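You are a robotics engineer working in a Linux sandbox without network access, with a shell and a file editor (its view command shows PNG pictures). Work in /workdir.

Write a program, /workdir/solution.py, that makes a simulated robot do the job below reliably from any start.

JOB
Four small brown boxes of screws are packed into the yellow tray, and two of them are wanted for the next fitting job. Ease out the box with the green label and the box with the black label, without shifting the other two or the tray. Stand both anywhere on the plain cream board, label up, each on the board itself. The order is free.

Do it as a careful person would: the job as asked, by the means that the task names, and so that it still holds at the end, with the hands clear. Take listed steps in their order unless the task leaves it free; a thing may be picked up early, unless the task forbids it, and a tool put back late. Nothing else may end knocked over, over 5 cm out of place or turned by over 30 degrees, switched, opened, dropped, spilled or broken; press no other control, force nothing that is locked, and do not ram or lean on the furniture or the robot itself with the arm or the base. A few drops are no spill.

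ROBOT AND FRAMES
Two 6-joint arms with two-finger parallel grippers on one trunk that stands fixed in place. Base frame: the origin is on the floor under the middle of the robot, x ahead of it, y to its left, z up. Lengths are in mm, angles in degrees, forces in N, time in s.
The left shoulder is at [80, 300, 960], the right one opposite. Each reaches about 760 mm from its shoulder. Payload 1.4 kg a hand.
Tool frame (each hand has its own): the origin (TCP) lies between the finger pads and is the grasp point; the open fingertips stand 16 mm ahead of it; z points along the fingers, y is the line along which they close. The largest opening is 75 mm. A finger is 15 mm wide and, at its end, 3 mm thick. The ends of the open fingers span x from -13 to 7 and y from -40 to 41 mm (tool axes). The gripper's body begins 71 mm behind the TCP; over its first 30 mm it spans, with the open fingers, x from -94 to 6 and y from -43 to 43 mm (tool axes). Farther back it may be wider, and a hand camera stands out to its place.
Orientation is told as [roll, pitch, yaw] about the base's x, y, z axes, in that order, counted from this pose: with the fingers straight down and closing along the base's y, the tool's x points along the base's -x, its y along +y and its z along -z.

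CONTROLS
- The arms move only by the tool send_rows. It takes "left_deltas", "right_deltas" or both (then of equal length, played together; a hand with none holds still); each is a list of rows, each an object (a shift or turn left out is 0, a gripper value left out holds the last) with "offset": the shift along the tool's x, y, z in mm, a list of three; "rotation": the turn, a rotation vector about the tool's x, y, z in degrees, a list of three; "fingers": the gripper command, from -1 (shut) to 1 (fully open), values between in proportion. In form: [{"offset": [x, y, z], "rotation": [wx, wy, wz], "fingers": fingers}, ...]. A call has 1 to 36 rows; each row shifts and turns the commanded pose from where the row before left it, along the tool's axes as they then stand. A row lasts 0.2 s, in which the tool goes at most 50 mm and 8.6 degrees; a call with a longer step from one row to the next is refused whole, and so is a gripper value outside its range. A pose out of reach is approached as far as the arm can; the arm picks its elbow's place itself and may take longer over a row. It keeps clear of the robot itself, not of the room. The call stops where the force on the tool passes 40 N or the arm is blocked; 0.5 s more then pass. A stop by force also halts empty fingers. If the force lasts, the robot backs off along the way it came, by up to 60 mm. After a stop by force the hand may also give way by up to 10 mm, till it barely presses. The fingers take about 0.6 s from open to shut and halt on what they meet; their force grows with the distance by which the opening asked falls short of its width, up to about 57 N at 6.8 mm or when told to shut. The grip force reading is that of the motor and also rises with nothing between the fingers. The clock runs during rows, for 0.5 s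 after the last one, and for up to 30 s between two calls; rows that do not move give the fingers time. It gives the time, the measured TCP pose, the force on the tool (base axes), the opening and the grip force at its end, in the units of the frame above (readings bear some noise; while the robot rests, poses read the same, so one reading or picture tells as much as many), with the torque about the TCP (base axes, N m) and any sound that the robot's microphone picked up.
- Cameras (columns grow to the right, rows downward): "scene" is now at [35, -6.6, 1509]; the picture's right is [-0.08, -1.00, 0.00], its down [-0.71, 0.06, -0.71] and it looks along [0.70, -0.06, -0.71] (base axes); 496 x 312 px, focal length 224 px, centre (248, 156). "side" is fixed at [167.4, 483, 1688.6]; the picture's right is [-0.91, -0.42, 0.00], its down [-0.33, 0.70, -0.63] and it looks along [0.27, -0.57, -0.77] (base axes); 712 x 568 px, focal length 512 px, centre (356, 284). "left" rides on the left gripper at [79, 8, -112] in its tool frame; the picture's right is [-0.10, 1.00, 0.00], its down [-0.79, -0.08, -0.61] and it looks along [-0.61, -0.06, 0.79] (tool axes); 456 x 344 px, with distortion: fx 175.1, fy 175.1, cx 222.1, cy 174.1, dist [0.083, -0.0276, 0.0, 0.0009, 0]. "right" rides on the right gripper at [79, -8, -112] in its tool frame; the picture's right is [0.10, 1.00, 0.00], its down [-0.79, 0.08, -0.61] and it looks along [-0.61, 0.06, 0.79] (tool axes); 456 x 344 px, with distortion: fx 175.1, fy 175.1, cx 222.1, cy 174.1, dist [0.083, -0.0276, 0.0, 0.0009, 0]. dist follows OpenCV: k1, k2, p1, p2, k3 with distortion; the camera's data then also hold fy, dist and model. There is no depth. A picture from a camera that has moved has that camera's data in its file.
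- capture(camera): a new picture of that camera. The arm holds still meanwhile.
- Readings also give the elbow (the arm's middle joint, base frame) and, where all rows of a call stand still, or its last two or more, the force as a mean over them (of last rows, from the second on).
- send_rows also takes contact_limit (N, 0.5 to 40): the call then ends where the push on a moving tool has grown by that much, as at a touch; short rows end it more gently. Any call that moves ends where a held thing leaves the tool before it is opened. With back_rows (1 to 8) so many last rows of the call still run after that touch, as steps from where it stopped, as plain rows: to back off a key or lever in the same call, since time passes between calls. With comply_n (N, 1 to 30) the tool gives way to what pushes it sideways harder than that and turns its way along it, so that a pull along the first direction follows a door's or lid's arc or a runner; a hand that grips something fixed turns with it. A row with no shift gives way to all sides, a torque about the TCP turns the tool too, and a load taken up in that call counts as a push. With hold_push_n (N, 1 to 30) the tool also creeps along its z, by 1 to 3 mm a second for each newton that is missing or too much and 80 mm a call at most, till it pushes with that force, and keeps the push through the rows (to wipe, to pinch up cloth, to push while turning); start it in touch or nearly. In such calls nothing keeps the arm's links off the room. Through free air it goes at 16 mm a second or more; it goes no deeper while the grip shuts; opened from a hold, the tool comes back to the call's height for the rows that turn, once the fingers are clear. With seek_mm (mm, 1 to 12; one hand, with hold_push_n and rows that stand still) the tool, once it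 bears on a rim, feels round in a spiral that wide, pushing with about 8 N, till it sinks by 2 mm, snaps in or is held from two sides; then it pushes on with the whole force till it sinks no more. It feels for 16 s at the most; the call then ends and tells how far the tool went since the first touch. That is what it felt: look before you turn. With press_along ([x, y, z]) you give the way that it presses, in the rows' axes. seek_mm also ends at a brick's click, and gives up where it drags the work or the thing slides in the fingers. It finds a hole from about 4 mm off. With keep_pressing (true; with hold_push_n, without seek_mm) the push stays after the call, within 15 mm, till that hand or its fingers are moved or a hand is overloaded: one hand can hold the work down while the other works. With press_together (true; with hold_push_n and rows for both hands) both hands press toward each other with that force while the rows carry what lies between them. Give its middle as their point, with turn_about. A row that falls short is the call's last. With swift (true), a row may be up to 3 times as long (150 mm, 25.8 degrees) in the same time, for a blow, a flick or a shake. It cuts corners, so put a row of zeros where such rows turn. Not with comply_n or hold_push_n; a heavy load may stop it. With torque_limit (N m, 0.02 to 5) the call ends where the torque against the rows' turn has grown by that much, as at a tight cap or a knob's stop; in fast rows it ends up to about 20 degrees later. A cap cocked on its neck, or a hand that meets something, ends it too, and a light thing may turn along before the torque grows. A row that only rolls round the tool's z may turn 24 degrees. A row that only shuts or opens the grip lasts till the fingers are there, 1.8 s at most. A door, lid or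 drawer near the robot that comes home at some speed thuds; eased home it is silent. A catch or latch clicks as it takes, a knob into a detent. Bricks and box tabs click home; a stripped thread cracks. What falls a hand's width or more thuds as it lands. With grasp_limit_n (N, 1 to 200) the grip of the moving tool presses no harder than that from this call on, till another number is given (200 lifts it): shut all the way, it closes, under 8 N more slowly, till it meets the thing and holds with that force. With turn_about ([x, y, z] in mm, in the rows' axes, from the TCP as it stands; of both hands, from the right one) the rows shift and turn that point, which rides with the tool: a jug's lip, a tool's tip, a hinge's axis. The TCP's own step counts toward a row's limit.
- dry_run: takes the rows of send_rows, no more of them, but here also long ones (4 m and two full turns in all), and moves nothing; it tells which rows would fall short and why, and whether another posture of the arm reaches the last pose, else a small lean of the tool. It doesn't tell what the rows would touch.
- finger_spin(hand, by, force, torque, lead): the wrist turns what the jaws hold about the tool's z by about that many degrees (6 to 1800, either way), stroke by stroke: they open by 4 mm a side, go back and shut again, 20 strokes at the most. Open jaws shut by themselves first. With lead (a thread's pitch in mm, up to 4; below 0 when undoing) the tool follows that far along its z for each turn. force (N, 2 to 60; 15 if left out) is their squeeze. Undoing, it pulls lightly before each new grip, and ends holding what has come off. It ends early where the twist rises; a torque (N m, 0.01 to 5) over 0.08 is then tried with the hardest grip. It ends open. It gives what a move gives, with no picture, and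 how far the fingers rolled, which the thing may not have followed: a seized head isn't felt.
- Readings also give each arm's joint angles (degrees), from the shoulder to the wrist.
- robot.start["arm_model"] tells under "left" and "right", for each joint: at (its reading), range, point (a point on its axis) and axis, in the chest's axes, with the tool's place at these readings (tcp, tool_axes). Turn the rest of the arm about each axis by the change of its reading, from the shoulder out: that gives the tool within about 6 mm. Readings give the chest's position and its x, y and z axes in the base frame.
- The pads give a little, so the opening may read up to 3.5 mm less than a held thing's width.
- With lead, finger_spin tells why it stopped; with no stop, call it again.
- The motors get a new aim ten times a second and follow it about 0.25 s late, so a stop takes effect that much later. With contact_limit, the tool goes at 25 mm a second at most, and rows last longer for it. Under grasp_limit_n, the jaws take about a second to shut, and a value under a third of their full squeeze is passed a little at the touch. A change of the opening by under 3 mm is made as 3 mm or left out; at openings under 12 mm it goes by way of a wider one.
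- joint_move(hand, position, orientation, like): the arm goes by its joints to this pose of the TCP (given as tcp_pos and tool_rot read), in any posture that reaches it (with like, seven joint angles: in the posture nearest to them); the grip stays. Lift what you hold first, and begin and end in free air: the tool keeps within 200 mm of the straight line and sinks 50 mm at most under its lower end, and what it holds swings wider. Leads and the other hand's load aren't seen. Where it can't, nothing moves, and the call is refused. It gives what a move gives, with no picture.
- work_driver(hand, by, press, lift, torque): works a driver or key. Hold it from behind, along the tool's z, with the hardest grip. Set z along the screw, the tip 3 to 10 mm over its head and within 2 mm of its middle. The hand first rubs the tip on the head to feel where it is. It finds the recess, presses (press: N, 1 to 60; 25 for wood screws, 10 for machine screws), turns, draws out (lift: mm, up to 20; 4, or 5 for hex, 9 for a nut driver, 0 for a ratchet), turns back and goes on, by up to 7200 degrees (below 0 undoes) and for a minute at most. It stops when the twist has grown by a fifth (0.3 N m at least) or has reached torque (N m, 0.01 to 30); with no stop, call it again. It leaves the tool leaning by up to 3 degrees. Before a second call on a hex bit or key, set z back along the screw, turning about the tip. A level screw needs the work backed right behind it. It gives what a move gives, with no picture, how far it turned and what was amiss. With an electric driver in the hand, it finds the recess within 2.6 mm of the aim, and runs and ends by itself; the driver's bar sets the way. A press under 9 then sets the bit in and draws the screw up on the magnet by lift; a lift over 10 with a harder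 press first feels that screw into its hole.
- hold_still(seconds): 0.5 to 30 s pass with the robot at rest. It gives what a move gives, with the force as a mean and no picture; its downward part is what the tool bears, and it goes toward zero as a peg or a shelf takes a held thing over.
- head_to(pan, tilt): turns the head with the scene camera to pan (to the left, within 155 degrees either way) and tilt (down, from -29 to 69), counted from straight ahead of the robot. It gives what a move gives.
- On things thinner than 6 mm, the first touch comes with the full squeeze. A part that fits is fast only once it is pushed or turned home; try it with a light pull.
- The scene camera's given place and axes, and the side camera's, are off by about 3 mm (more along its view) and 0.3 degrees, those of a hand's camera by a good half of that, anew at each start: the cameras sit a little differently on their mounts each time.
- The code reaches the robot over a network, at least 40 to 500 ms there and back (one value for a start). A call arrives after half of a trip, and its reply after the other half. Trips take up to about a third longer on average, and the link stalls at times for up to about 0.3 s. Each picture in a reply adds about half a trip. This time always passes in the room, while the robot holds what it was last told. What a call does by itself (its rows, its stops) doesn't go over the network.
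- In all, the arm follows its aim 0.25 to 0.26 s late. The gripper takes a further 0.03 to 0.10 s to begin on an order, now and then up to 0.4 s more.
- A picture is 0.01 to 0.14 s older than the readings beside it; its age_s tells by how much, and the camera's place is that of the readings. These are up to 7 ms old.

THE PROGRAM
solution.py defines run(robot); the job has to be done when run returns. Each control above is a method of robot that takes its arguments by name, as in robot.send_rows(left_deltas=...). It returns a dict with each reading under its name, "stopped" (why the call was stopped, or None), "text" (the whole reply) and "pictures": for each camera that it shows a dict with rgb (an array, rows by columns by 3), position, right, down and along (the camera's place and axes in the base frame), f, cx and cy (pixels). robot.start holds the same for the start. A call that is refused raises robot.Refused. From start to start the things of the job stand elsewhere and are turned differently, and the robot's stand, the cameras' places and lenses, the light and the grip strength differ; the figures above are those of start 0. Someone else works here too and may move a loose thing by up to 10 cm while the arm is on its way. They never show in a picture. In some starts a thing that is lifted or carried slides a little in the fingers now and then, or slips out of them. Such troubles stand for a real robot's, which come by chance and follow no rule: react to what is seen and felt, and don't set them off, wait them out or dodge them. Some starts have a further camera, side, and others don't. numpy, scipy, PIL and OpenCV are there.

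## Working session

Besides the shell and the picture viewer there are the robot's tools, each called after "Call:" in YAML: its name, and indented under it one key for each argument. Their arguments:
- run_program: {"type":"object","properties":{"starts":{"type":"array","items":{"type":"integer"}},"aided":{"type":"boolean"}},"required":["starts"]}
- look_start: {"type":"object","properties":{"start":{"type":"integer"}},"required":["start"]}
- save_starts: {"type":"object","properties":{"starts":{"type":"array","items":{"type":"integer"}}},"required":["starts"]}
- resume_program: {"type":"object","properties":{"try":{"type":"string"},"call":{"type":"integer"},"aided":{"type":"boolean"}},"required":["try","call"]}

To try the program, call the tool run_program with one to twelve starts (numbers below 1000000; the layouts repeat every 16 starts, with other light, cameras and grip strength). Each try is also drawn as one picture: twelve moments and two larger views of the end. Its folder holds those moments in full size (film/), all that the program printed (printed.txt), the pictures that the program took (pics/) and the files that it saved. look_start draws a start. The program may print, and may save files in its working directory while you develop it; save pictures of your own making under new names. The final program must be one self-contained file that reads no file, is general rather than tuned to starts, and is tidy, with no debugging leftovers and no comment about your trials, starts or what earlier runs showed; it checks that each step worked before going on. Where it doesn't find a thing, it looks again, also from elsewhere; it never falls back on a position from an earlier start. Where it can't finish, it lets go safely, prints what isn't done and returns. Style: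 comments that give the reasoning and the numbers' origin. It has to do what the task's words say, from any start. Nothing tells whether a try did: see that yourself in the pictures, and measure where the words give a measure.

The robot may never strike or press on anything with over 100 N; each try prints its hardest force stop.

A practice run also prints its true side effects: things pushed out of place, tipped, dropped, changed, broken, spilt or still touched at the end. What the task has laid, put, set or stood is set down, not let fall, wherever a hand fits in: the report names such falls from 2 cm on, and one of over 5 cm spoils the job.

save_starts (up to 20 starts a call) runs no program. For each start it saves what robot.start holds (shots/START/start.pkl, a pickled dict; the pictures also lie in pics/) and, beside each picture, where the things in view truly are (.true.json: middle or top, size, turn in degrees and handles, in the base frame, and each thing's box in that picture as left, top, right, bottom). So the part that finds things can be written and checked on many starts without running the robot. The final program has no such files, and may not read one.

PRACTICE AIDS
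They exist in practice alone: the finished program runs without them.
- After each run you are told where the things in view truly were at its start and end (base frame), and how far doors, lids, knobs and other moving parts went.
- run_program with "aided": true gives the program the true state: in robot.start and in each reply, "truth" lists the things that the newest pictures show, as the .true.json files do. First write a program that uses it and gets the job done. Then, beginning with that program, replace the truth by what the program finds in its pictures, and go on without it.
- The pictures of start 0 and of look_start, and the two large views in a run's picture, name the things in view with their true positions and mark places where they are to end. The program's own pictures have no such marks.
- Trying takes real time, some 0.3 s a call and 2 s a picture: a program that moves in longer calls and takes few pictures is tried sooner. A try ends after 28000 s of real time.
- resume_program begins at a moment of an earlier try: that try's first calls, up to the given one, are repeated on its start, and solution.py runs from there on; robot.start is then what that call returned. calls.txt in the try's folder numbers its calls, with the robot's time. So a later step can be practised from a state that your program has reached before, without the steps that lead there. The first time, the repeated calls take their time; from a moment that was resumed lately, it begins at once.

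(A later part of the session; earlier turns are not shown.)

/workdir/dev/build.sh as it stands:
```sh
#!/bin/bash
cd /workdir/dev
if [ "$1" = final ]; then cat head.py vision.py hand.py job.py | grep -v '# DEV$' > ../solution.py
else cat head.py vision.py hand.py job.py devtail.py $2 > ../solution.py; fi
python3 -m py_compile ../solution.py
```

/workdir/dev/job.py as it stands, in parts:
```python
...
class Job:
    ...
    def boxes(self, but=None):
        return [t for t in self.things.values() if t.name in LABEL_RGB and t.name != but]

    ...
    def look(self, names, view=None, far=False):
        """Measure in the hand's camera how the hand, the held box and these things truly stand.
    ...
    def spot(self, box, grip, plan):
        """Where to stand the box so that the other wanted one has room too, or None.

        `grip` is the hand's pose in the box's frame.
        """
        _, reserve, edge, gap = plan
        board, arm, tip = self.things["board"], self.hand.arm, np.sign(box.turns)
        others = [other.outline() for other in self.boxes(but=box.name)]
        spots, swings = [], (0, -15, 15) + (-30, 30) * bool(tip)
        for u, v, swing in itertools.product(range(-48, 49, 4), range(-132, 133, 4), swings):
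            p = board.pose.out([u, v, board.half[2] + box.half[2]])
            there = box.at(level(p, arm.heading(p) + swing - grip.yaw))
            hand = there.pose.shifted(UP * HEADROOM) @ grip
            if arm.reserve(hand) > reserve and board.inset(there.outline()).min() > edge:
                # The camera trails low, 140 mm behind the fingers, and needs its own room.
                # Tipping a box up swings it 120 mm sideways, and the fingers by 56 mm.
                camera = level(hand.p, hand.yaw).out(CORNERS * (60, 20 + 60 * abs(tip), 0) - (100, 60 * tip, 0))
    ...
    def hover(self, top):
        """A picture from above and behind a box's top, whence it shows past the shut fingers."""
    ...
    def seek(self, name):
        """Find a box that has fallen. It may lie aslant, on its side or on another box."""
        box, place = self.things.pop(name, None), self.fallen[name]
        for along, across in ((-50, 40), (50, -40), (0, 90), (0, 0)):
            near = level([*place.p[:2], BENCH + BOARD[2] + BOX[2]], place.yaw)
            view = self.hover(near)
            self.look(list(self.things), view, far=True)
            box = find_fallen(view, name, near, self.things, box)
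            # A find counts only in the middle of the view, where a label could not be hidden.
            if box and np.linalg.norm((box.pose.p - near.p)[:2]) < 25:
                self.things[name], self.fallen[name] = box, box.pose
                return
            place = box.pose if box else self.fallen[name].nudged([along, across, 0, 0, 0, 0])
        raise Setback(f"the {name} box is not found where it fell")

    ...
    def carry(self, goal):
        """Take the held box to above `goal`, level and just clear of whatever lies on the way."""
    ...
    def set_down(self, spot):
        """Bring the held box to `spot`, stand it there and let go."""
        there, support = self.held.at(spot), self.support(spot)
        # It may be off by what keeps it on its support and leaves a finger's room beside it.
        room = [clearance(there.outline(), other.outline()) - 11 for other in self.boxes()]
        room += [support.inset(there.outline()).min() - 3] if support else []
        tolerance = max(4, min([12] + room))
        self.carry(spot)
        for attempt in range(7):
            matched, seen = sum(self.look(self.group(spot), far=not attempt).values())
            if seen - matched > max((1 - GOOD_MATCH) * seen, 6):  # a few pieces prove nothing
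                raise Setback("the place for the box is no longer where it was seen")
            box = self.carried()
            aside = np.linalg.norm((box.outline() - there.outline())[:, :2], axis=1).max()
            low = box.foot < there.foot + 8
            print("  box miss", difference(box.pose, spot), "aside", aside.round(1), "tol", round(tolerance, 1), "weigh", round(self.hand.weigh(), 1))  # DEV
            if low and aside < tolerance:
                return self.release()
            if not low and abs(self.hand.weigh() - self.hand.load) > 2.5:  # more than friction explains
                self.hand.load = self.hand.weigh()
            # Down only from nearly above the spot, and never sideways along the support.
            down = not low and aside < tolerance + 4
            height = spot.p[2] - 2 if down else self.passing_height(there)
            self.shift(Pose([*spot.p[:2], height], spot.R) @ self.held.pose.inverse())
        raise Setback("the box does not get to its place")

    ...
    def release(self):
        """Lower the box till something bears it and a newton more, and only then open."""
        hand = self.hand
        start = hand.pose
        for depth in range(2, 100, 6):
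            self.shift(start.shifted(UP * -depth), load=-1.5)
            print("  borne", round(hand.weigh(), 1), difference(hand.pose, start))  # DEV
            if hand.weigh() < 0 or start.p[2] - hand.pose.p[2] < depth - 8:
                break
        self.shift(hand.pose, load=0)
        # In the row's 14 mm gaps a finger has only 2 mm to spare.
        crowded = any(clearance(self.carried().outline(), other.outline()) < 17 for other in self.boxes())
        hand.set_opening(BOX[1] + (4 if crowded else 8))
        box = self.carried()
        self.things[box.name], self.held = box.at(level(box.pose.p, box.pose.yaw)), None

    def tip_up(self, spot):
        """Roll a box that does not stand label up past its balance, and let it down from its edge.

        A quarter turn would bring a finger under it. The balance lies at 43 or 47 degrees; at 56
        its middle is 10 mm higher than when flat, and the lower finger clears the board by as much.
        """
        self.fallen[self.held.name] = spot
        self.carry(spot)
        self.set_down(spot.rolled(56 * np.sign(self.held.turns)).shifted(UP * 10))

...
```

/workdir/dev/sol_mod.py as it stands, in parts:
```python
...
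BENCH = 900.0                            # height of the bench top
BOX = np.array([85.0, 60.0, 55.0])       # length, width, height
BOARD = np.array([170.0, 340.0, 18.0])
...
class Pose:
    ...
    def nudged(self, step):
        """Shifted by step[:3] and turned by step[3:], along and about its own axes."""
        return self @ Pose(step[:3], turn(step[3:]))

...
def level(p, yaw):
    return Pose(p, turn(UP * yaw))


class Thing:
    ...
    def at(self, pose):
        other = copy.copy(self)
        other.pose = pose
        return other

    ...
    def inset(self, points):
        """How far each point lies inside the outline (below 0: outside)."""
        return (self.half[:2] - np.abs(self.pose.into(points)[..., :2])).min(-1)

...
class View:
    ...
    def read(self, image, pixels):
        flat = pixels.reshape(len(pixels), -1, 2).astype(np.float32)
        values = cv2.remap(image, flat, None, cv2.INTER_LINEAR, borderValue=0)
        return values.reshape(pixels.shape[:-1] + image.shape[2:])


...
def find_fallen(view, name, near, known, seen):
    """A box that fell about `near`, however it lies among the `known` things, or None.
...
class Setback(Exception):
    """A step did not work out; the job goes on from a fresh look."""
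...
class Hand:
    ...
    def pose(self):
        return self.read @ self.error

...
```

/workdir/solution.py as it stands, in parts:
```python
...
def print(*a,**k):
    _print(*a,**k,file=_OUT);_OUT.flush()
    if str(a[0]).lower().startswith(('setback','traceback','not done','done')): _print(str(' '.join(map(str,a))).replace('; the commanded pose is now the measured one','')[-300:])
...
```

View /workdir/pics/m0.png

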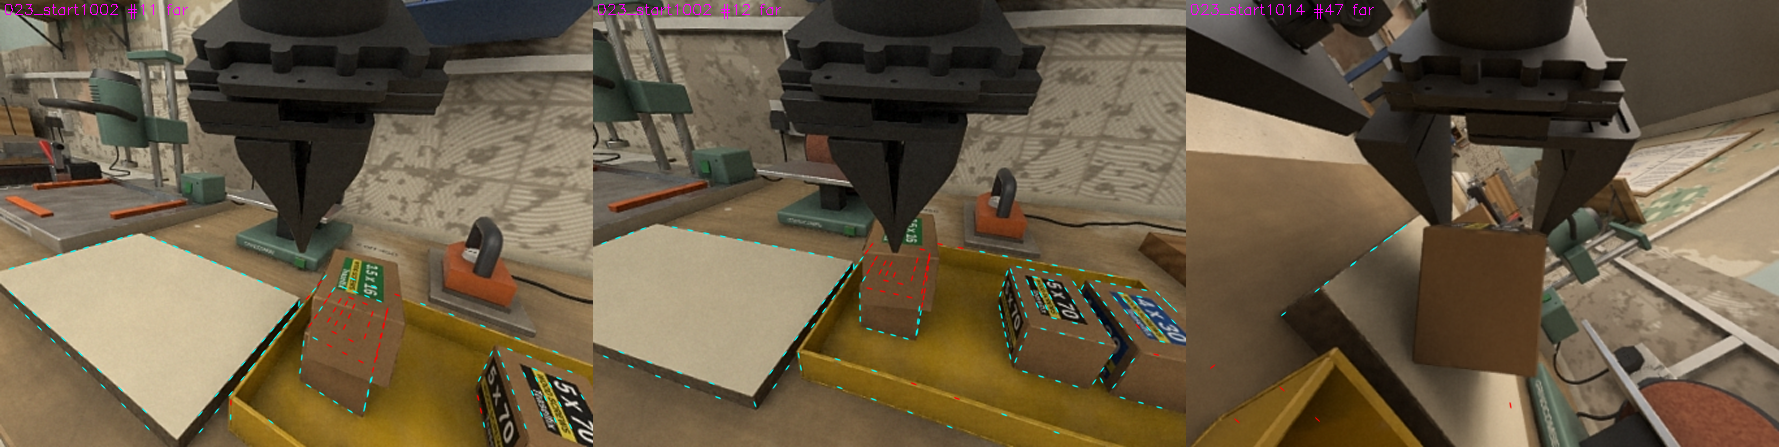

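```bash
cd /workdir/dev && python3 - <<'E'
s=open('job.py').read()
s=s.replace('''            near = level([*place.p[:2], BENCH + BOARD[2] + BOX[2]], place.yaw)
''','''            height = max(BENCH + BOARD[2] + BOX[2], box.top if box else 0)
            near = level([*place.p[:2], height], place.yaw)
''')
s=s.replace('''        self.fallen[self.held.name] = spot
        self.carry(spot)
''','''        self.carry(spot)
''')
s=s.replace('''        self.things[box.name], self.held = box.at(level(box.pose.p, box.pose.yaw)), None
''','''        self.things[box.name], self.held = box.at(level(box.pose.p, box.pose.yaw)), None
        if box.name in self.fallen:
            self.fallen[box.name] = self.things[box.name].pose
''')
s=s.replace("(0, -15, 15) + (-30, 30) * bool(tip)","(0, -15, 15) + (-30,) * bool(tip)")
open('job.py','w').write(s)
E
./build.sh final; cp ../solution.py sol_mod.py; timeout 550 python3 t31.py | cut -c1-150; grep -n "fallen\|gaps\|Setback\|TRUTH black" ../runs/023_start1011/dev.txt | cut -c1-150 | sed -n 8,24p
```

```text
1000 [512. 106.] g+1 t46 y80 lim39 e0 cl66 | g-1 t38 y-3 lim-10 e1 cl157 | b+1 t50 y-12 lim44 e0 cl27 | b-1 t54 y187 lim37 e0 cl50 1.6s
1001 [410. 104.] g+1 t38 y94 lim35 e0 cl77 | g-1 t38 y3 lim27 e0 cl161 | b+1 t38 y-6 lim41 e0 cl33 | b-1 t50 y209 lim12 e0 cl76 1.8s
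1002 [489. 197.] g+1 t46 y89 lim42 e0 cl30 | g-1 t42 y93 lim32 e0 cl134 | b+1 none | b-1 none 1.6s
1003 [541. 100.] g+1 t50 y80 lim42 e0 cl64 | g-1 t42 y-4 lim13 e0 cl140 | b+1 none | b-1 t57 y172 lim12 e86 cl64 2.0s
1004 [444. 107.] g+1 t38 y28 lim39 e0 cl46 | g-1 t38 y8 lim28 e0 cl196 | b+1 t38 y-5 lim40 e0 cl43 | b-1 t54 y216 lim12 e21 cl60 2.2s
1005 [507. 117.] g+1 t42 y-3 lim42 e0 cl28 | g-1 t38 y17 lim30 e0 cl148 | b+1 t42 y-3 lim42 e0 cl28 | b-1 t57 y213 lim29 e0 cl34 2.2s
1006 [487. 209.] g+1 t46 y94 lim42 e0 cl32 | g-1 t46 y106 lim34 e0 cl136 | b+1 t50 y89 lim50 e0 cl31 | b-1 none 1.6s
1007 [503.  99.] g+1 t38 y-1 lim34 e0 cl27 | g-1 t38 y3 lim29 e0 cl144 | b+1 t50 y-13 lim42 e0 cl33 | b-1 t57 y207 lim12 e108 cl70 2.4s
1008 [519. 114.] g+1 t46 y73 lim39 e0 cl62 | g-1 t42 y-3 lim15 e0 cl151 | b+1 t54 y-12 lim41 e0 cl31 | b-1 t57 y197 lim12 e84 cl65 2.1s
1009 [425. 113.] g+1 t38 y94 lim32 e0 cl75 | g-1 t38 y14 lim27 e0 cl165 | b+1 t38 y1 lim41 e0 cl30 | b-1 t54 y222 lim-23 e0 cl52 2.3s
1010 [419. 167.] g+1 t38 y59 lim38 e0 cl33 | g-1 t38 y67 lim29 e0 cl158 | b+1 t42 y51 lim44 e0 cl32 | b-1 none 2.4s
1011 [593. 110.] g+1 t54 y82 lim37 e0 cl56 | g-1 t46 y-6 lim8 e13 cl136 | b+1 none | b-1 none 1.4s
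1012 [531.  99.] g+1 t46 y59 lim39 e0 cl55 | g-1 t42 y-1 lim12 e0 cl147 | b+1 none | b-1 t57 y183 lim12 e69 cl65 2.1s
1013 [488. 210.] g+1 t46 y95 lim42 e0 cl32 | g-1 t46 y107 lim34 e0 cl136 | b+1 t50 y95 lim50 e0 cl31 | b-1 none 1.6s
1014 [451. 157.] g+1 t42 y105 lim36 e0 cl51 | g-1 t38 y53 lim-25 e0 cl159 | b+1 t57 y37 lim34 e0 cl33 | b-1 none 2.3s
1015 [530. 158.] g+1 t54 y128 lim38 e0 cl62 | g-1 t46 y49 lim12 e0 cl128 | b+1 none | b-1 none 1.6s
110:   TRUTH black [581.0, -298.0, 1009.0] -180 0
116:   TRUTH black [599.0, -52.0, 948.0] 176 90
120:Setback: dropped at 175
128:  fallen 25.3 [25.3 25.3] x14 turns 1 [597.4 -53.  948. ] [ 0.   0.  -3.5]
129:  fallen 19.2 [25.3 37.5] x14 turns -1 [597.4 -53.  948. ] [ 0.   0.  -3.5]
130:  gaps [30. 30.]
131:Setback: the black box and a free place on the board are not both within reach
138:  fallen 23.9 [23.9 23.9] x16 turns 1 [597.  -53.4 948. ] [ 0.   0.  -4.2]
139:  fallen 18.4 [24.5 36.7] x2 turns -1 [ 591.1 -162.   988. ] [0.  0.  0.3]
140:  gaps [30. 30.]
141:Setback: the black box and a free place on the board are not both within reach
148:  fallen 22.7 [22.9 23.4] x16 turns 1 [597.  -53.6 948. ] [ 0.   0.  -4.3]
149:  fallen 19.6 [25.9 38.6] x2 turns 0 [ 578.  -163.4  985.5] [ 0.   0.  -0.9]
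150:  gaps [30. 30.]
151:Setback: the black box and a free place on the board are not both within reach
158:  fallen 24.6 [29.4 39. ] x2 turns -1 [ 577.6 -161.   988. ] [ 0.   0.  -0.2]
159:  fallen 23.8 [23.8 23.8] x16 turns 1 [596.9 -53.5 948. ] [ 0.   0.  -4.4]
```

```bash
cd /workdir/dev && python3 - <<'E'
s=open('job.py').read()
s=s.replace("        spots, swings = [], (0, -15, 15) + (-30,) * bool(tip)\n","        spots, swings = [], sorted({0, -15, 15, -30 * tip}, key=abs)\n")
open('job.py','w').write(s)
E
./build.sh final; cp ../solution.py sol_mod.py; timeout 550 python3 t31.py | cut -c1-150; python3 -c "print(sorted({0,-15,15,-0},key=abs))"
```

```text
1000 [512. 106.] g+1 t46 y80 lim39 e0 cl66 | g-1 t38 y-3 lim-10 e1 cl157 | b+1 t50 y-12 lim44 e0 cl27 | b-1 t54 y187 lim37 e0 cl50 1.7s
1001 [410. 104.] g+1 t38 y94 lim35 e0 cl77 | g-1 t38 y3 lim27 e0 cl161 | b+1 t38 y-6 lim41 e0 cl33 | b-1 t50 y209 lim12 e0 cl76 1.9s
1002 [489. 197.] g+1 t46 y89 lim42 e0 cl30 | g-1 t42 y93 lim32 e0 cl134 | b+1 none | b-1 none 1.6s
1003 [541. 100.] g+1 t50 y80 lim42 e0 cl64 | g-1 t42 y-4 lim13 e0 cl140 | b+1 none | b-1 t57 y172 lim12 e86 cl64 2.0s
1004 [444. 107.] g+1 t38 y28 lim39 e0 cl46 | g-1 t38 y8 lim28 e0 cl196 | b+1 t38 y-5 lim40 e0 cl43 | b-1 t54 y216 lim12 e21 cl60 2.2s
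1005 [507. 117.] g+1 t42 y-3 lim42 e0 cl28 | g-1 t38 y17 lim30 e0 cl148 | b+1 t42 y-3 lim42 e0 cl28 | b-1 t57 y213 lim29 e0 cl34 2.1s
1006 [487. 209.] g+1 t46 y94 lim42 e0 cl32 | g-1 t46 y106 lim34 e0 cl136 | b+1 t50 y89 lim50 e0 cl31 | b-1 none 1.5s
1007 [503.  99.] g+1 t38 y-1 lim34 e0 cl27 | g-1 t38 y3 lim29 e0 cl144 | b+1 t50 y-13 lim42 e0 cl33 | b-1 t57 y207 lim12 e108 cl70 2.3s
1008 [519. 114.] g+1 t46 y73 lim39 e0 cl62 | g-1 t42 y-3 lim15 e0 cl151 | b+1 t54 y-12 lim41 e0 cl31 | b-1 t57 y197 lim12 e84 cl65 2.0s
1009 [425. 113.] g+1 t38 y94 lim32 e0 cl75 | g-1 t38 y14 lim27 e0 cl165 | b+1 t38 y1 lim41 e0 cl30 | b-1 t54 y222 lim-23 e0 cl52 2.4s
1010 [419. 167.] g+1 t38 y59 lim38 e0 cl33 | g-1 t38 y67 lim29 e0 cl158 | b+1 t42 y51 lim44 e0 cl32 | b-1 none 2.5s
1011 [593. 110.] g+1 t54 y82 lim37 e0 cl56 | g-1 t46 y-6 lim8 e13 cl136 | b+1 none | b-1 none 1.5s
1012 [531.  99.] g+1 t46 y59 lim39 e0 cl55 | g-1 t42 y-1 lim12 e0 cl147 | b+1 none | b-1 t57 y183 lim12 e69 cl65 2.1s
1013 [488. 210.] g+1 t46 y95 lim42 e0 cl32 | g-1 t46 y107 lim34 e0 cl136 | b+1 t50 y95 lim50 e0 cl31 | b-1 none 1.6s
1014 [451. 157.] g+1 t42 y105 lim36 e0 cl51 | g-1 t38 y53 lim-25 e0 cl159 | b+1 t57 y37 lim34 e0 cl33 | b-1 none 2.3s
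1015 [530. 158.] g+1 t54 y128 lim38 e0 cl62 | g-1 t46 y49 lim12 e0 cl128 | b+1 none | b-1 none 1.6s
[0, -15, 15]
```

```bash
cd /workdir/dev && ./build.sh dev x_drop.py && echo built
```

```text
built
```

Call:
run_program:
  starts: [1002,1014,1000,1010]
  aided: true

```text
start 1002: the program ran to its end; ended at 178 s after 88 calls; force stops 0; side effects: none; picture: runs/024_start1002/film.png
truly, at the start (base frame, mm): box of three and a half by sixteen screws middle [530.0, -123.0, 930.0], turned 180.0 degrees; cream panel offcut middle [489.0, 197.0, 909.0], turned 0.0 degrees; box of five by seventy screws middle [530.0, -197.0, 930.0], turned 180.0 degrees; box of four by thirty screws middle [530.0, -271.0, 930.0], turned 180.0 degrees; parts tray middle [530.0, -160.0, 917.0], turned 90.0 degrees; box of four by forty screws middle [530.0, -49.0, 930.0], turned -180.0 degrees; dowelled frame middle [470.0, -621.0, 915.0], turned -90.0 degrees; abrasives drawer middle [589.0, 486.0, 782.0], slid to 0.0 (shut 0.0, open 336.0); edging drawer middle [589.0, -47.0, 782.0], slid to 0.0 (shut 0.0, open 336.0); open-ended spanner middle [585.0, -571.0, 902.0], turned -86.0 degrees; disc sander switch middle [657.0, 70.0, 917.0], turned to -8.0 degrees (shut -8.0, open 8.0)
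truly, at the end (base frame, mm): box of three and a half by sixteen screws middle [469.0, 194.0, 945.0], turned -130.0 degrees; cream panel offcut middle [489.0, 197.0, 909.0], turned 0.0 degrees; box of five by seventy screws middle [502.0, 98.0, 945.0], turned -138.0 degrees; dowelled frame middle [470.0, -621.0, 915.0], turned -90.0 degrees; box of four by thirty screws middle [530.0, -271.0, 930.0], turned 180.0 degrees; frame stile middle [470.0, -734.0, 915.0], slid to 0.0 (shut 0.0, open 12.0); open-ended spanner middle [585.0, -571.0, 902.0], turned -86.0 degrees; abrasives drawer middle [589.0, 486.0, 782.0], slid to 0.0 (shut 0.0, open 336.0); parts tray middle [530.0, -160.0, 917.0], turned 90.0 degrees
truly, parts that move: abrasives drawer slides from 0 (shut) to 336 (open) mm: 0 at the start, 0 to 0 on the way, 0 at the end; edging drawer slides from 0 (shut) to 336 (open) mm: 0 at the start, 0 to 0 on the way, 0 at the end; disc sander switch turns from -8 (shut) to 8 (open) degrees: -8 at the start, -8 to -8 on the way, -8 at the end; frame stile slides from 0 (shut) to 12 (open) mm: 0 at the start, 0 to 0 on the way, 0 at the end; edging iron dial turns from 0 (shut) to 120 (open) degrees: 0 at the start, 0 to 0 on the way, 0 at the end; disc sander disc turns from 0 (shut) to 360 (open) degrees: -0 at the start, -0 to -0 on the way, -0 at the end; worktop bolt nut turns from 0 (shut) to 1080 (open) degrees: -0 at the start, -0 to -0 on the way, -0 at the end; hinge borer switch turns from -8 (shut) to 8 (open) degrees: -8 at the start, -8 to -8 on the way, -8 at the end
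Setback: DROP ('green', 110)
Setback: dropped at 120
Done: both boxes stand on the board.

start 1014: the program ran to its end; ended at 1782 s after 287 calls; force stops 0; side effects: none; picture: runs/024_start1014/film.png
truly, at the start (base frame, mm): box of three and a half by sixteen screws middle [480.0, -173.0, 930.0], turned 180.0 degrees; cream panel offcut middle [451.0, 157.0, 909.0], turned -180.0 degrees; box of five by seventy screws middle [480.0, -247.0, 930.0], turned 180.0 degrees; box of four by thirty screws middle [480.0, -321.0, 930.0], turned 180.0 degrees; dowelled frame middle [420.0, -671.0, 915.0], turned -90.0 degrees; open-ended spanner middle [535.0, -621.0, 902.0], turned -86.0 degrees; parts tray middle [480.0, -210.0, 917.0], turned 90.0 degrees; abrasives drawer middle [539.0, 436.0, 782.0], slid to 0.0 (shut 0.0, open 336.0); frame stile middle [420.0, -784.0, 915.0], slid to 0.0 (shut 0.0, open 12.0); hinge borer switch middle [697.0, 405.0, 968.0], turned to -8.0 degrees (shut -8.0, open 8.0); hinge borer middle [610.0, 550.0, 1089.0], turned -90.0 degrees; hinge borer bit middle [648.0, 550.0, 1015.0], turned to 0.0 degrees (shut 0.0, open 360.0); disc sander switch middle [607.0, 20.0, 917.0], turned to -8.0 degrees (shut -8.0, open 8.0); box of four by forty screws middle [480.0, -99.0, 930.0], turned -180.0 degrees; worktop joint middle [660.0, -577.0, 919.0], turned -90.0 degrees
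truly, at the end (base frame, mm): box of three and a half by sixteen screws middle [435.0, 156.0, 945.0], turned -130.0 degrees; cream panel offcut middle [451.0, 157.0, 909.0], turned -180.0 degrees; box of five by seventy screws middle [463.0, 55.0, 945.0], turned -155.0 degrees; box of four by thirty screws middle [480.0, -321.0, 930.0], turned 180.0 degrees; dowelled frame middle [420.0, -671.0, 915.0], turned -90.0 degrees; open-ended spanner middle [535.0, -621.0, 902.0], turned -86.0 degrees; parts tray middle [480.0, -210.0, 917.0], turned 90.0 degrees; frame stile middle [420.0, -784.0, 915.0], slid to 0.0 (shut 0.0, open 12.0); abrasives drawer middle [539.0, 436.0, 782.0], slid to 0.0 (shut 0.0, open 336.0); hinge borer middle [610.0, 550.0, 1089.0], turned -90.0 degrees; hinge borer bit middle [648.0, 550.0, 1015.0], turned to 0.0 degrees (shut 0.0, open 360.0); borer clamp arm middle [580.0, 727.0, 1014.0], turned to 84.4 degrees (shut -2.0, open 87.0); worktop joint middle [660.0, -577.0, 919.0], turned -90.0 degrees; box of four by forty screws middle [480.0, -99.0, 930.0], turned -179.0 degrees; hinge borer head middle [675.0, 550.0, 1117.0], slid to -0.0 (shut 0.0, open 69.0); borer toggle clamp middle [580.0, 766.0, 1008.0], turned to 85.0 degrees (shut 0.0, open 85.0)
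truly, parts that move: abrasives drawer slides from 0 (shut) to 336 (open) mm: 0 at the start, 0 to 0 on the way, 0 at the end; frame stile slides from 0 (shut) to 12 (open) mm: 0 at the start, 0 to 0 on the way, 0 at the end; hinge borer switch turns from -8 (shut) to 8 (open) degrees: -8 at the start, -8 to -8 on the way, -8 at the end; hinge borer bit turns from 0 (shut) to 360 (open) degrees: 0 at the start, 0 to 0 on the way, 0 at the end; disc sander switch turns from -8 (shut) to 8 (open) degrees: -8 at the start, -8 to -8 on the way, -8 at the end; borer clamp arm turns from -2 (shut) to 87 (open) degrees: 84.4 at the start, 84.4 to 84.4 on the way, 84.4 at the end; hinge borer head slides from 0 (shut) to 69 (open) mm: -0 at the start, -0 to -0 on the way, -0 at the end; borer toggle clamp turns from 0 (shut) to 85 (open) degrees: 85 at the start, 85 to 85 on the way, 85 at the end
Setback: DROP ('black', 100)
Setback: dropped at 110
Setback: stopped in row 3 (right hand): the held thing left the tool
Setback: the black box is not found where it fell
Setback: the black box is not found where it fell
Setback: the black box is not found where it fell
Setback: the black box is not found where it fell
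Setback: the black box is not found where it fell
Setback: the black box is not found where it fell
Setback: the black box is not found where it fell
Setback: the black box is not found where it fell
Setback: the black box is not found where it fell
Setback: the black box is not found where it fell
Setback: the black box is not found where it fell
Setback: the black box is not found where it fell
Setback: the black box is not found where it fell
Setback: stopped in row 3 (right hand): the held thing left the tool
Done: both boxes stand on the board.

start 1000: the program ran to its end; ended at 226 s after 114 calls; force stops 0; side effects: none; picture: runs/024_start1000/film.png
truly, at the start (base frame, mm): box of three and a half by sixteen screws middle [530.0, -223.0, 930.0], turned 180.0 degrees; cream panel offcut middle [512.0, 106.0, 909.0], turned -174.0 degrees; box of five by seventy screws middle [530.0, -297.0, 930.0], turned 180.0 degrees; parts tray middle [530.0, -260.0, 917.0], turned 90.0 degrees; box of four by thirty screws middle [530.0, -371.0, 930.0], turned 180.0 degrees; box of four by forty screws middle [530.0, -149.0, 930.0], turned -180.0 degrees; abrasives drawer middle [589.0, 386.0, 782.0], slid to 0.0 (shut 0.0, open 336.0); edging drawer middle [589.0, -147.0, 782.0], slid to 0.0 (shut 0.0, open 336.0); hinge borer middle [660.0, 500.0, 1089.0], turned -90.0 degrees; dowelled frame middle [470.0, -721.0, 915.0], turned -90.0 degrees; disc sander switch middle [657.0, -30.0, 917.0], turned to -8.0 degrees (shut -8.0, open 8.0)
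truly, at the end (base frame, mm): box of three and a half by sixteen screws middle [500.0, 98.0, 945.0], turned -138.0 degrees; cream panel offcut middle [512.0, 106.0, 909.0], turned -174.0 degrees; box of five by seventy screws middle [517.0, -8.0, 945.0], turned -163.0 degrees; box of four by thirty screws middle [530.0, -371.0, 930.0], turned 180.0 degrees; dowelled frame middle [470.0, -721.0, 915.0], turned -90.0 degrees; parts tray middle [530.0, -260.0, 917.0], turned 90.0 degrees; open-ended spanner middle [585.0, -671.0, 902.0], turned -86.0 degrees; borer clamp arm middle [630.0, 677.0, 1014.0], turned to 84.4 degrees (shut -2.0, open 87.0); abrasives drawer middle [589.0, 386.0, 782.0], slid to 0.0 (shut 0.0, open 336.0); box of four by forty screws middle [530.0, -149.0, 930.0], turned 180.0 degrees; hinge borer middle [660.0, 500.0, 1089.0], turned -90.0 degrees; frame stile middle [470.0, -834.0, 915.0], slid to 0.0 (shut 0.0, open 12.0); hinge borer bit middle [698.0, 500.0, 1015.0], turned to 0.0 degrees (shut 0.0, open 360.0)
truly, parts that move: abrasives drawer slides from 0 (shut) to 336 (open) mm: 0 at the start, 0 to 0 on the way, 0 at the end; edging drawer slides from 0 (shut) to 336 (open) mm: 0 at the start, 0 to 0 on the way, 0 at the end; disc sander switch turns from -8 (shut) to 8 (open) degrees: -8 at the start, -8 to -8 on the way, -8 at the end; borer clamp arm turns from -2 (shut) to 87 (open) degrees: 84.4 at the start, 84.4 to 84.4 on the way, 84.4 at the end; hinge borer bit turns from 0 (shut) to 360 (open) degrees: 0 at the start, 0 to 0 on the way, 0 at the end; frame stile slides from 0 (shut) to 12 (open) mm: 0 at the start, 0 to 0 on the way, 0 at the end; edging iron dial turns from 0 (shut) to 120 (open) degrees: 0 at the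 start, 0 to 0 on the way, 0 at the end; disc sander disc turns from 0 (shut) to 360 (open) degrees: -0 at the start, -0 to -0 on the way, -0 at the end
Setback: DROP ('green', 62)
Setback: dropped at 69
Done: both boxes stand on the board.

start 1010: the program ran to its end; ended at 513 s after 167 calls; force stops 0; side effects: none; picture: runs/024_start1010/film.png
truly, at the start (base frame, mm): box of three and a half by sixteen screws middle [480.0, -173.0, 930.0], turned 180.0 degrees; cream panel offcut middle [419.0, 167.0, 909.0], turned 0.0 degrees; box of five by seventy screws middle [480.0, -247.0, 930.0], turned 180.0 degrees; box of four by thirty screws middle [480.0, -321.0, 930.0], turned 180.0 degrees; dowelled frame middle [420.0, -671.0, 915.0], turned -90.0 degrees; parts tray middle [480.0, -210.0, 917.0], turned 90.0 degrees; open-ended spanner middle [535.0, -621.0, 902.0], turned -86.0 degrees; abrasives drawer middle [539.0, 436.0, 782.0], slid to 0.0 (shut 0.0, open 336.0); frame stile middle [420.0, -784.0, 915.0], slid to 0.0 (shut 0.0, open 12.0); hinge borer switch middle [697.0, 405.0, 968.0], turned to -8.0 degrees (shut -8.0, open 8.0); hinge borer middle [610.0, 550.0, 1089.0], turned -90.0 degrees; hinge borer bit middle [648.0, 550.0, 1015.0], turned to 0.0 degrees (shut 0.0, open 360.0); disc sander switch middle [607.0, 20.0, 917.0], turned to -8.0 degrees (shut -8.0, open 8.0); box of four by forty screws middle [480.0, -99.0, 930.0], turned -180.0 degrees; worktop joint middle [660.0, -577.0, 919.0], turned -90.0 degrees
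truly, at the end (base frame, mm): box of three and a half by sixteen screws middle [409.0, 170.0, 945.0], turned -142.0 degrees; cream panel offcut middle [419.0, 167.0, 909.0], turned 0.0 degrees; box of five by seventy screws middle [423.0, 66.0, 945.0], turned -149.0 degrees; dowelled frame middle [420.0, -671.0, 915.0], turned -90.0 degrees; box of four by thirty screws middle [480.0, -322.0, 930.0], turned -180.0 degrees; open-ended spanner middle [535.0, -621.0, 902.0], turned -86.0 degrees; parts tray middle [480.0, -211.0, 917.0], turned 90.0 degrees; frame stile middle [420.0, -784.0, 915.0], slid to 0.0 (shut 0.0, open 12.0); abrasives drawer middle [539.0, 436.0, 782.0], slid to 0.0 (shut 0.0, open 336.0); hinge borer middle [610.0, 550.0, 1089.0], turned -90.0 degrees; hinge borer bit middle [648.0, 550.0, 1015.0], turned to 0.0 degrees (shut 0.0, open 360.0); borer clamp arm middle [580.0, 727.0, 1014.0], turned to 84.4 degrees (shut -2.0, open 87.0); worktop joint middle [660.0, -577.0, 919.0], turned -90.0 degrees; hinge borer head middle [675.0, 550.0, 1117.0], slid to -0.0 (shut 0.0, open 69.0); box of four by forty screws middle [480.0, -100.0, 930.0], turned -180.0 degrees; borer toggle clamp middle [580.0, 766.0, 1008.0], turned to 85.0 degrees (shut 0.0, open 85.0)
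truly, parts that move: abrasives drawer slides from 0 (shut) to 336 (open) mm: 0 at the start, 0 to 0 on the way, 0 at the end; frame stile slides from 0 (shut) to 12 (open) mm: 0 at the start, 0 to 0 on the way, 0 at the end; hinge borer switch turns from -8 (shut) to 8 (open) degrees: -8 at the start, -8 to -8 on the way, -8 at the end; hinge borer bit turns from 0 (shut) to 360 (open) degrees: 0 at the start, 0 to 0 on the way, 0 at the end; disc sander switch turns from -8 (shut) to 8 (open) degrees: -8 at the start, -8 to -8 on the way, -8 at the end; borer clamp arm turns from -2 (shut) to 87 (open) degrees: 84.4 at the start, 84.4 to 84.4 on the way, 84.4 at the end; hinge borer head slides from 0 (shut) to 69 (open) mm: -0 at the start, -0 to -0 on the way, -0 at the end; borer toggle clamp turns from 0 (shut) to 85 (open) degrees: 85 at the start, 85 to 85 on the way, 85 at the end
Setback: DROP ('black', 150)
Setback: dropped at 151
Setback: the black box is not found where it fell
Setback: the black box is no longer where it was seen
Setback: the black box is no longer where it was seen
Setback: the black box is no longer where it was seen
Done: both boxes stand on the board.
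```

```bash
cd /workdir/dev && awk '/dropped at/{f=1} f' ../runs/024_start1014/dev.txt | grep "TRUTH black\|fallen\|Setback\|spot\|survey\|far" | cut -c1-60,150-260 | sed -n '12,62p'
```

```text
 #30 far err [ 10.1 -11.3 -11.3] [-1.9  4.5  0.7] step [ 1.3
   TRUTH black [469.0, -119.0, 986.0] -167 1
   TRUTH black [469.0, -119.0, 986.0] -168 1
   TRUTH black [473.0, -117.0, 987.0] -167 0
   TRUTH black [472.0, -118.0, 985.0] -168 0
Setback: stopped in row 3 (right hand): the held thing left 
 #36 survey  tray:0.76/36[ 487. -213.  918.]0 board:1.00/35[0.71/20[ 518. -134.  930.]10
 #37 far err [ 0.4  7.1 -8.9] [-2.9  0.7 -1.3] step [ 0.4  7/27
  fallen 13.6 [17.  23.9] x1 turns 1 [ 564.  -211.2  974. ] 
  fallen 12.7 [22.  40.6] x1 turns 0 [458.6 -14.1 967.4] [32
 #38 far err [ 5.4 -6.9 -8.2] [-3.   2.8 -1.8] step [  5.1 -n:0.97/32
  fallen 18.7 [25.6 39.3] x1 turns -1 [409.2 -51.7 928.1] [3
  fallen 14.9 [21.6 35. ] x1 turns 0 [410.2 -90.1 965.3] [23
 #39 far err [ 3.6 -2.  -8.3] [-1.9  2.9 -1.1] step [-2.2  4/7
  fallen 16.5 [22.1 33.4] x1 turns -1 [530.4 -72.9 988. ] [ 
  fallen 14.5 [17.9 24.8] x2 turns 1 [ 599.3 -229.8  976.2] 
 #40 far err [ 7.1 -4.  -4.8] [-4.6  3.4 -1.8] step [ 3.4 -136
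  fallen 31.6 [34.8 41.4] x2 turns 0 [ 479.5 -112.4  985.5] 
  fallen 19.7 [22.8 28.9] x3 turns 2 [ 479.9 -113.4  985.5] 
Setback: the black box is not found where it fell
 #41 survey  tray:0.76/36[ 487. -212.  918.]0 board:1.00/35[0.76/20[ 518. -134.  930.]10
 #42 far err [ -1.3   6.6 -11.2] [-2.5 -0.2 -1.3] step [ -1.reen:0.65/25
  fallen 13.4 [18.6 29. ] x1 turns 0 [ 548.3 -199.1  974.1] 
  fallen 12.7 [18.6 30.5] x1 turns 1 [443.2 -20.7 968.9] [32
 #43 far err [ 5.1 -6.2 -8.5] [-3.1  2.6 -1.9] step [  6.7 -n:0.77/32
  fallen 18.7 [25.6 39.4] x1 turns -1 [408.4 -51.1 928. ] [3
  fallen 14.8 [23.1 39.8] x1 turns -1 [410.8 -77.1 957.2] [3
 #44 far err [ -1.5 -12.1  -5.1] [-1.9  2.1 -1.1] step [-7.1.00/8
  fallen 17.9 [23.  33.2] x1 turns -1 [532.7 -73.7 988. ] [ 
  fallen 14.9 [20.1 30.5] x1 turns 0 [535.6 -76.4 985.5] [ 0
 #45 far err [  8.2 -18.9  -4.9] [-3.5  3.4 -1. ] step [ 9.9
  fallen 34.5 [38.  44.9] x2 turns 0 [ 480.3 -124.9  985.5] 
  fallen 25.9 [27.6 31.1] x4 turns 2 [ 480.2 -125.   985.5] 
Setback: the black box is not found where it fell
 #46 survey  tray:0.76/36[ 487. -212.  918.]0 board:1.00/35[0.71/20[ 518. -134.  930.]9
 #47 far err [ 1.4  4.8 -5.7] [-3.   1.6 -0.8] step [ 1.4  4/27
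  fallen 15.4 [19.9 28.9] x1 turns 0 [ 458.  -107.1  985.5] 
  fallen 13.4 [16.2 21.7] x2 turns 1 [505.9 -13.9 960.4] [21
 #48 far err [  6.4 -10.   -6. ] [-3.4  2.9 -1.2] step [  4.reen:0.97/32
  fallen 17.8 [25.5 40.7] x1 turns -1 [408.5 -54.5 929.3] [3
  fallen 17.6 [24.8 39.2] x1 turns -1 [410.8 -92.1 948.8] [-
 #49 far err [  6.9 -12.1  -4.6] [-2.   3.7 -0.1] step [ 0.4.00/6
  fallen 16.5 [22.2 33.4] x1 turns -1 [535.8 -73.5 988. ] [0
  fallen 16.0 [21.2 31.7] x2 turns 0 [537.3 -75.4 985.5] [0.
 #50 far err [  9.9 -19.   -4.6] [-3.5  3.4 -0.2] step [ 3.1
  fallen 33.0 [36.1 42.3] x2 turns 0 [ 483.5 -124.3  985.5] 
  fallen 24.3 [26.1 29.6] x2 turns 2 [ 483.2 -124.5  985.5] 
Setback: the black box is not found where it fell
 #51 survey  tray:0.76/36[ 487. -213.  918.]0 board:1.00/35[0.71/20[ 518. -134.  930.]9
 #52 far err [ 0.1  5.2 -9.8] [-2.6  0.4 -1. ] step [ 0.1  5/26
  fallen 13.0 [20.7 36.1] x1 turns -1 [491.  -11.4 962.2] [3
```

```bash
cd /workdir/dev && cp job.py job_v8.py && python3 - <<'E'
s=open('job.py').read()
a=s.index("        box, place = self.things.pop(name, None), self.fallen[name]\n")
b=s.index('''        raise Setback(f"the {name} box is not found where it fell")''')
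s=s[:a]+'''        box = self.things.pop(name, None)
        for along, across in ((0, 0), (-50, 40), (50, -40), (0, 90)):
            place = self.fallen[name].nudged([along, across, 0, 0, 0, 0])
            under = [t.top for t in self.boxes() if t.inset(place.p) > -10]
            near = level([*place.p[:2], max([BENCH + BOARD[2]] + under) + BOX[2]], place.yaw)
            for _ in range(3):
                view = self.hover(near)
                self.look(list(self.things), view, far=True)
                box = find_fallen(view, name, near, self.things, box)
                if not box:
                    break
                # A find counts only in the middle of the view, where a label could not be hidden.
                if np.linalg.norm((box.pose.p - near.p)[:2]) < 25:
                    self.things[name], self.fallen[name] = box, box.pose
                    return
                near = level([*box.pose.p[:2], max(BENCH + BOARD[2] + BOX[2], box.top)], box.pose.yaw)
'''+s[b:]
open('job.py','w').write(s)
E
./build.sh dev x_drop.py && echo built; awk '/dropped at/{f=1} f' ../runs/024_start1010/dev.txt | grep "TRUTH black\|fallen\|Setback\|spot\|gaps\|look" | cut -c1-40,95-200 | head -40
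```

```text
built
Setback: dropped at 151
  fallen 17.5 [19.8 24.6] x2 turns 1 [42
  fallen 17.1 [19.5 24.2] x2 turns 2 [42
  fallen 20.1 [20.3 20.8] x19 turns 1 [4
  fallen 16.9 [18.2 20.7] x2 turns 1 [42
  fallen 19.2 [20.  21.6] x4 turns 1 [41
  fallen 19.1 [19.4 20.2] x25 turns 1 [4
  fallen 17.1 [17.9 19.6] x25 turns 1 [4
  fallen 16.0 [17.4 20.3] x2 turns 2 [41
Setback: the black box is not found wher
  fallen 20.3 [21.6 24.1] x2 turns 2 [42
  fallen 18.1 [19.6 22.8] x1 turns 1 [43
  fallen 18.7 [19.5 21.3] x4 turns 2 [41
  fallen 18.5 [19. 20.] x21 turns 1 [440
  gaps [30 30]
Setback: the black box is no longer wher
  fallen 19.8 [19.8 19.8] x19 turns 1 [4
  fallen 17.8 [18.4 19.5] x12 turns 2 [4
  fallen 20.3 [27.  40.5] x2 turns -1 [4
  fallen 19.2 [19.5 20.3] x11 turns 1 [4
  gaps [30.  16.4]
 #36 look err [  4.6 -10.6  -9. ] [-1.8 .92/20 board:1.00/7 purple:0.75/27 green:0.91/21 black:0.66/29
 #37 look err [  6.4 -13.1  -8.4] [-1.8 .73/16 board:1.00/10 purple:0.69/20 green:0.94/21 black:0.64/28
 #38 look err [  6.9 -13.3  -9.8] [-1.8 .73/16 board:1.00/10 purple:0.81/23 green:0.94/21 black:0.55/27
Setback: the black box is no longer wher
  fallen 18.7 [19.2 20.2] x16 turns 1 [4
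  fallen 17.8 [24.5 38. ] x1 turns 0 [ 4
  gaps [30. 16.]
 #42 look err [  5.2 -10.4  -9.2] [-1.7 .86/18 board:1.00/7 purple:0.79/28 green:0.91/20 black:0.68/29
 #43 look err [  6.8 -13.   -8.7] [-1.8 .73/16 board:1.00/10 purple:0.79/20 green:0.94/21 black:0.58/28
 #44 look err [  7.1 -12.8  -9.5] [-1.8 .94/16 board:1.00/10 purple:0.89/18 green:0.94/21 black:0.61/27
 #45 look err [  7.6 -14.   -8.5] [-1.8 .00/14 board:1.00/15 purple:0.92/17 green:1.00/20 black:0.53/25
Setback: the black box is no longer wher
  fallen 20.2 [20.2 20.2] x23 turns 1 [4
  fallen 19.5 [20.4 22.3] x5 turns 2 [42
  gaps [30.  16.2]
 #49 look err [  5.7 -14.1  -7.5] [-1.9 .00/16 board:1.00/7 purple:0.75/26 green:0.93/17 black:0.85/28
 #50 look err [  5.7 -14.3  -8.5] [-1.7 .93/20 board:1.00/8 purple:0.62/23 green:1.00/19 black:0.77/28
 #51 look err [  5.3 -14.6  -8.2] [-1.7 .00/18 board:1.00/10 purple:0.76/17 green:0.96/21 black:0.87/27
 #52 look err [  5.9 -15.   -9. ] [-1.7 .00/13 board:1.00/14 purple:0.96/17 green:0.96/19 black:0.82/25
```

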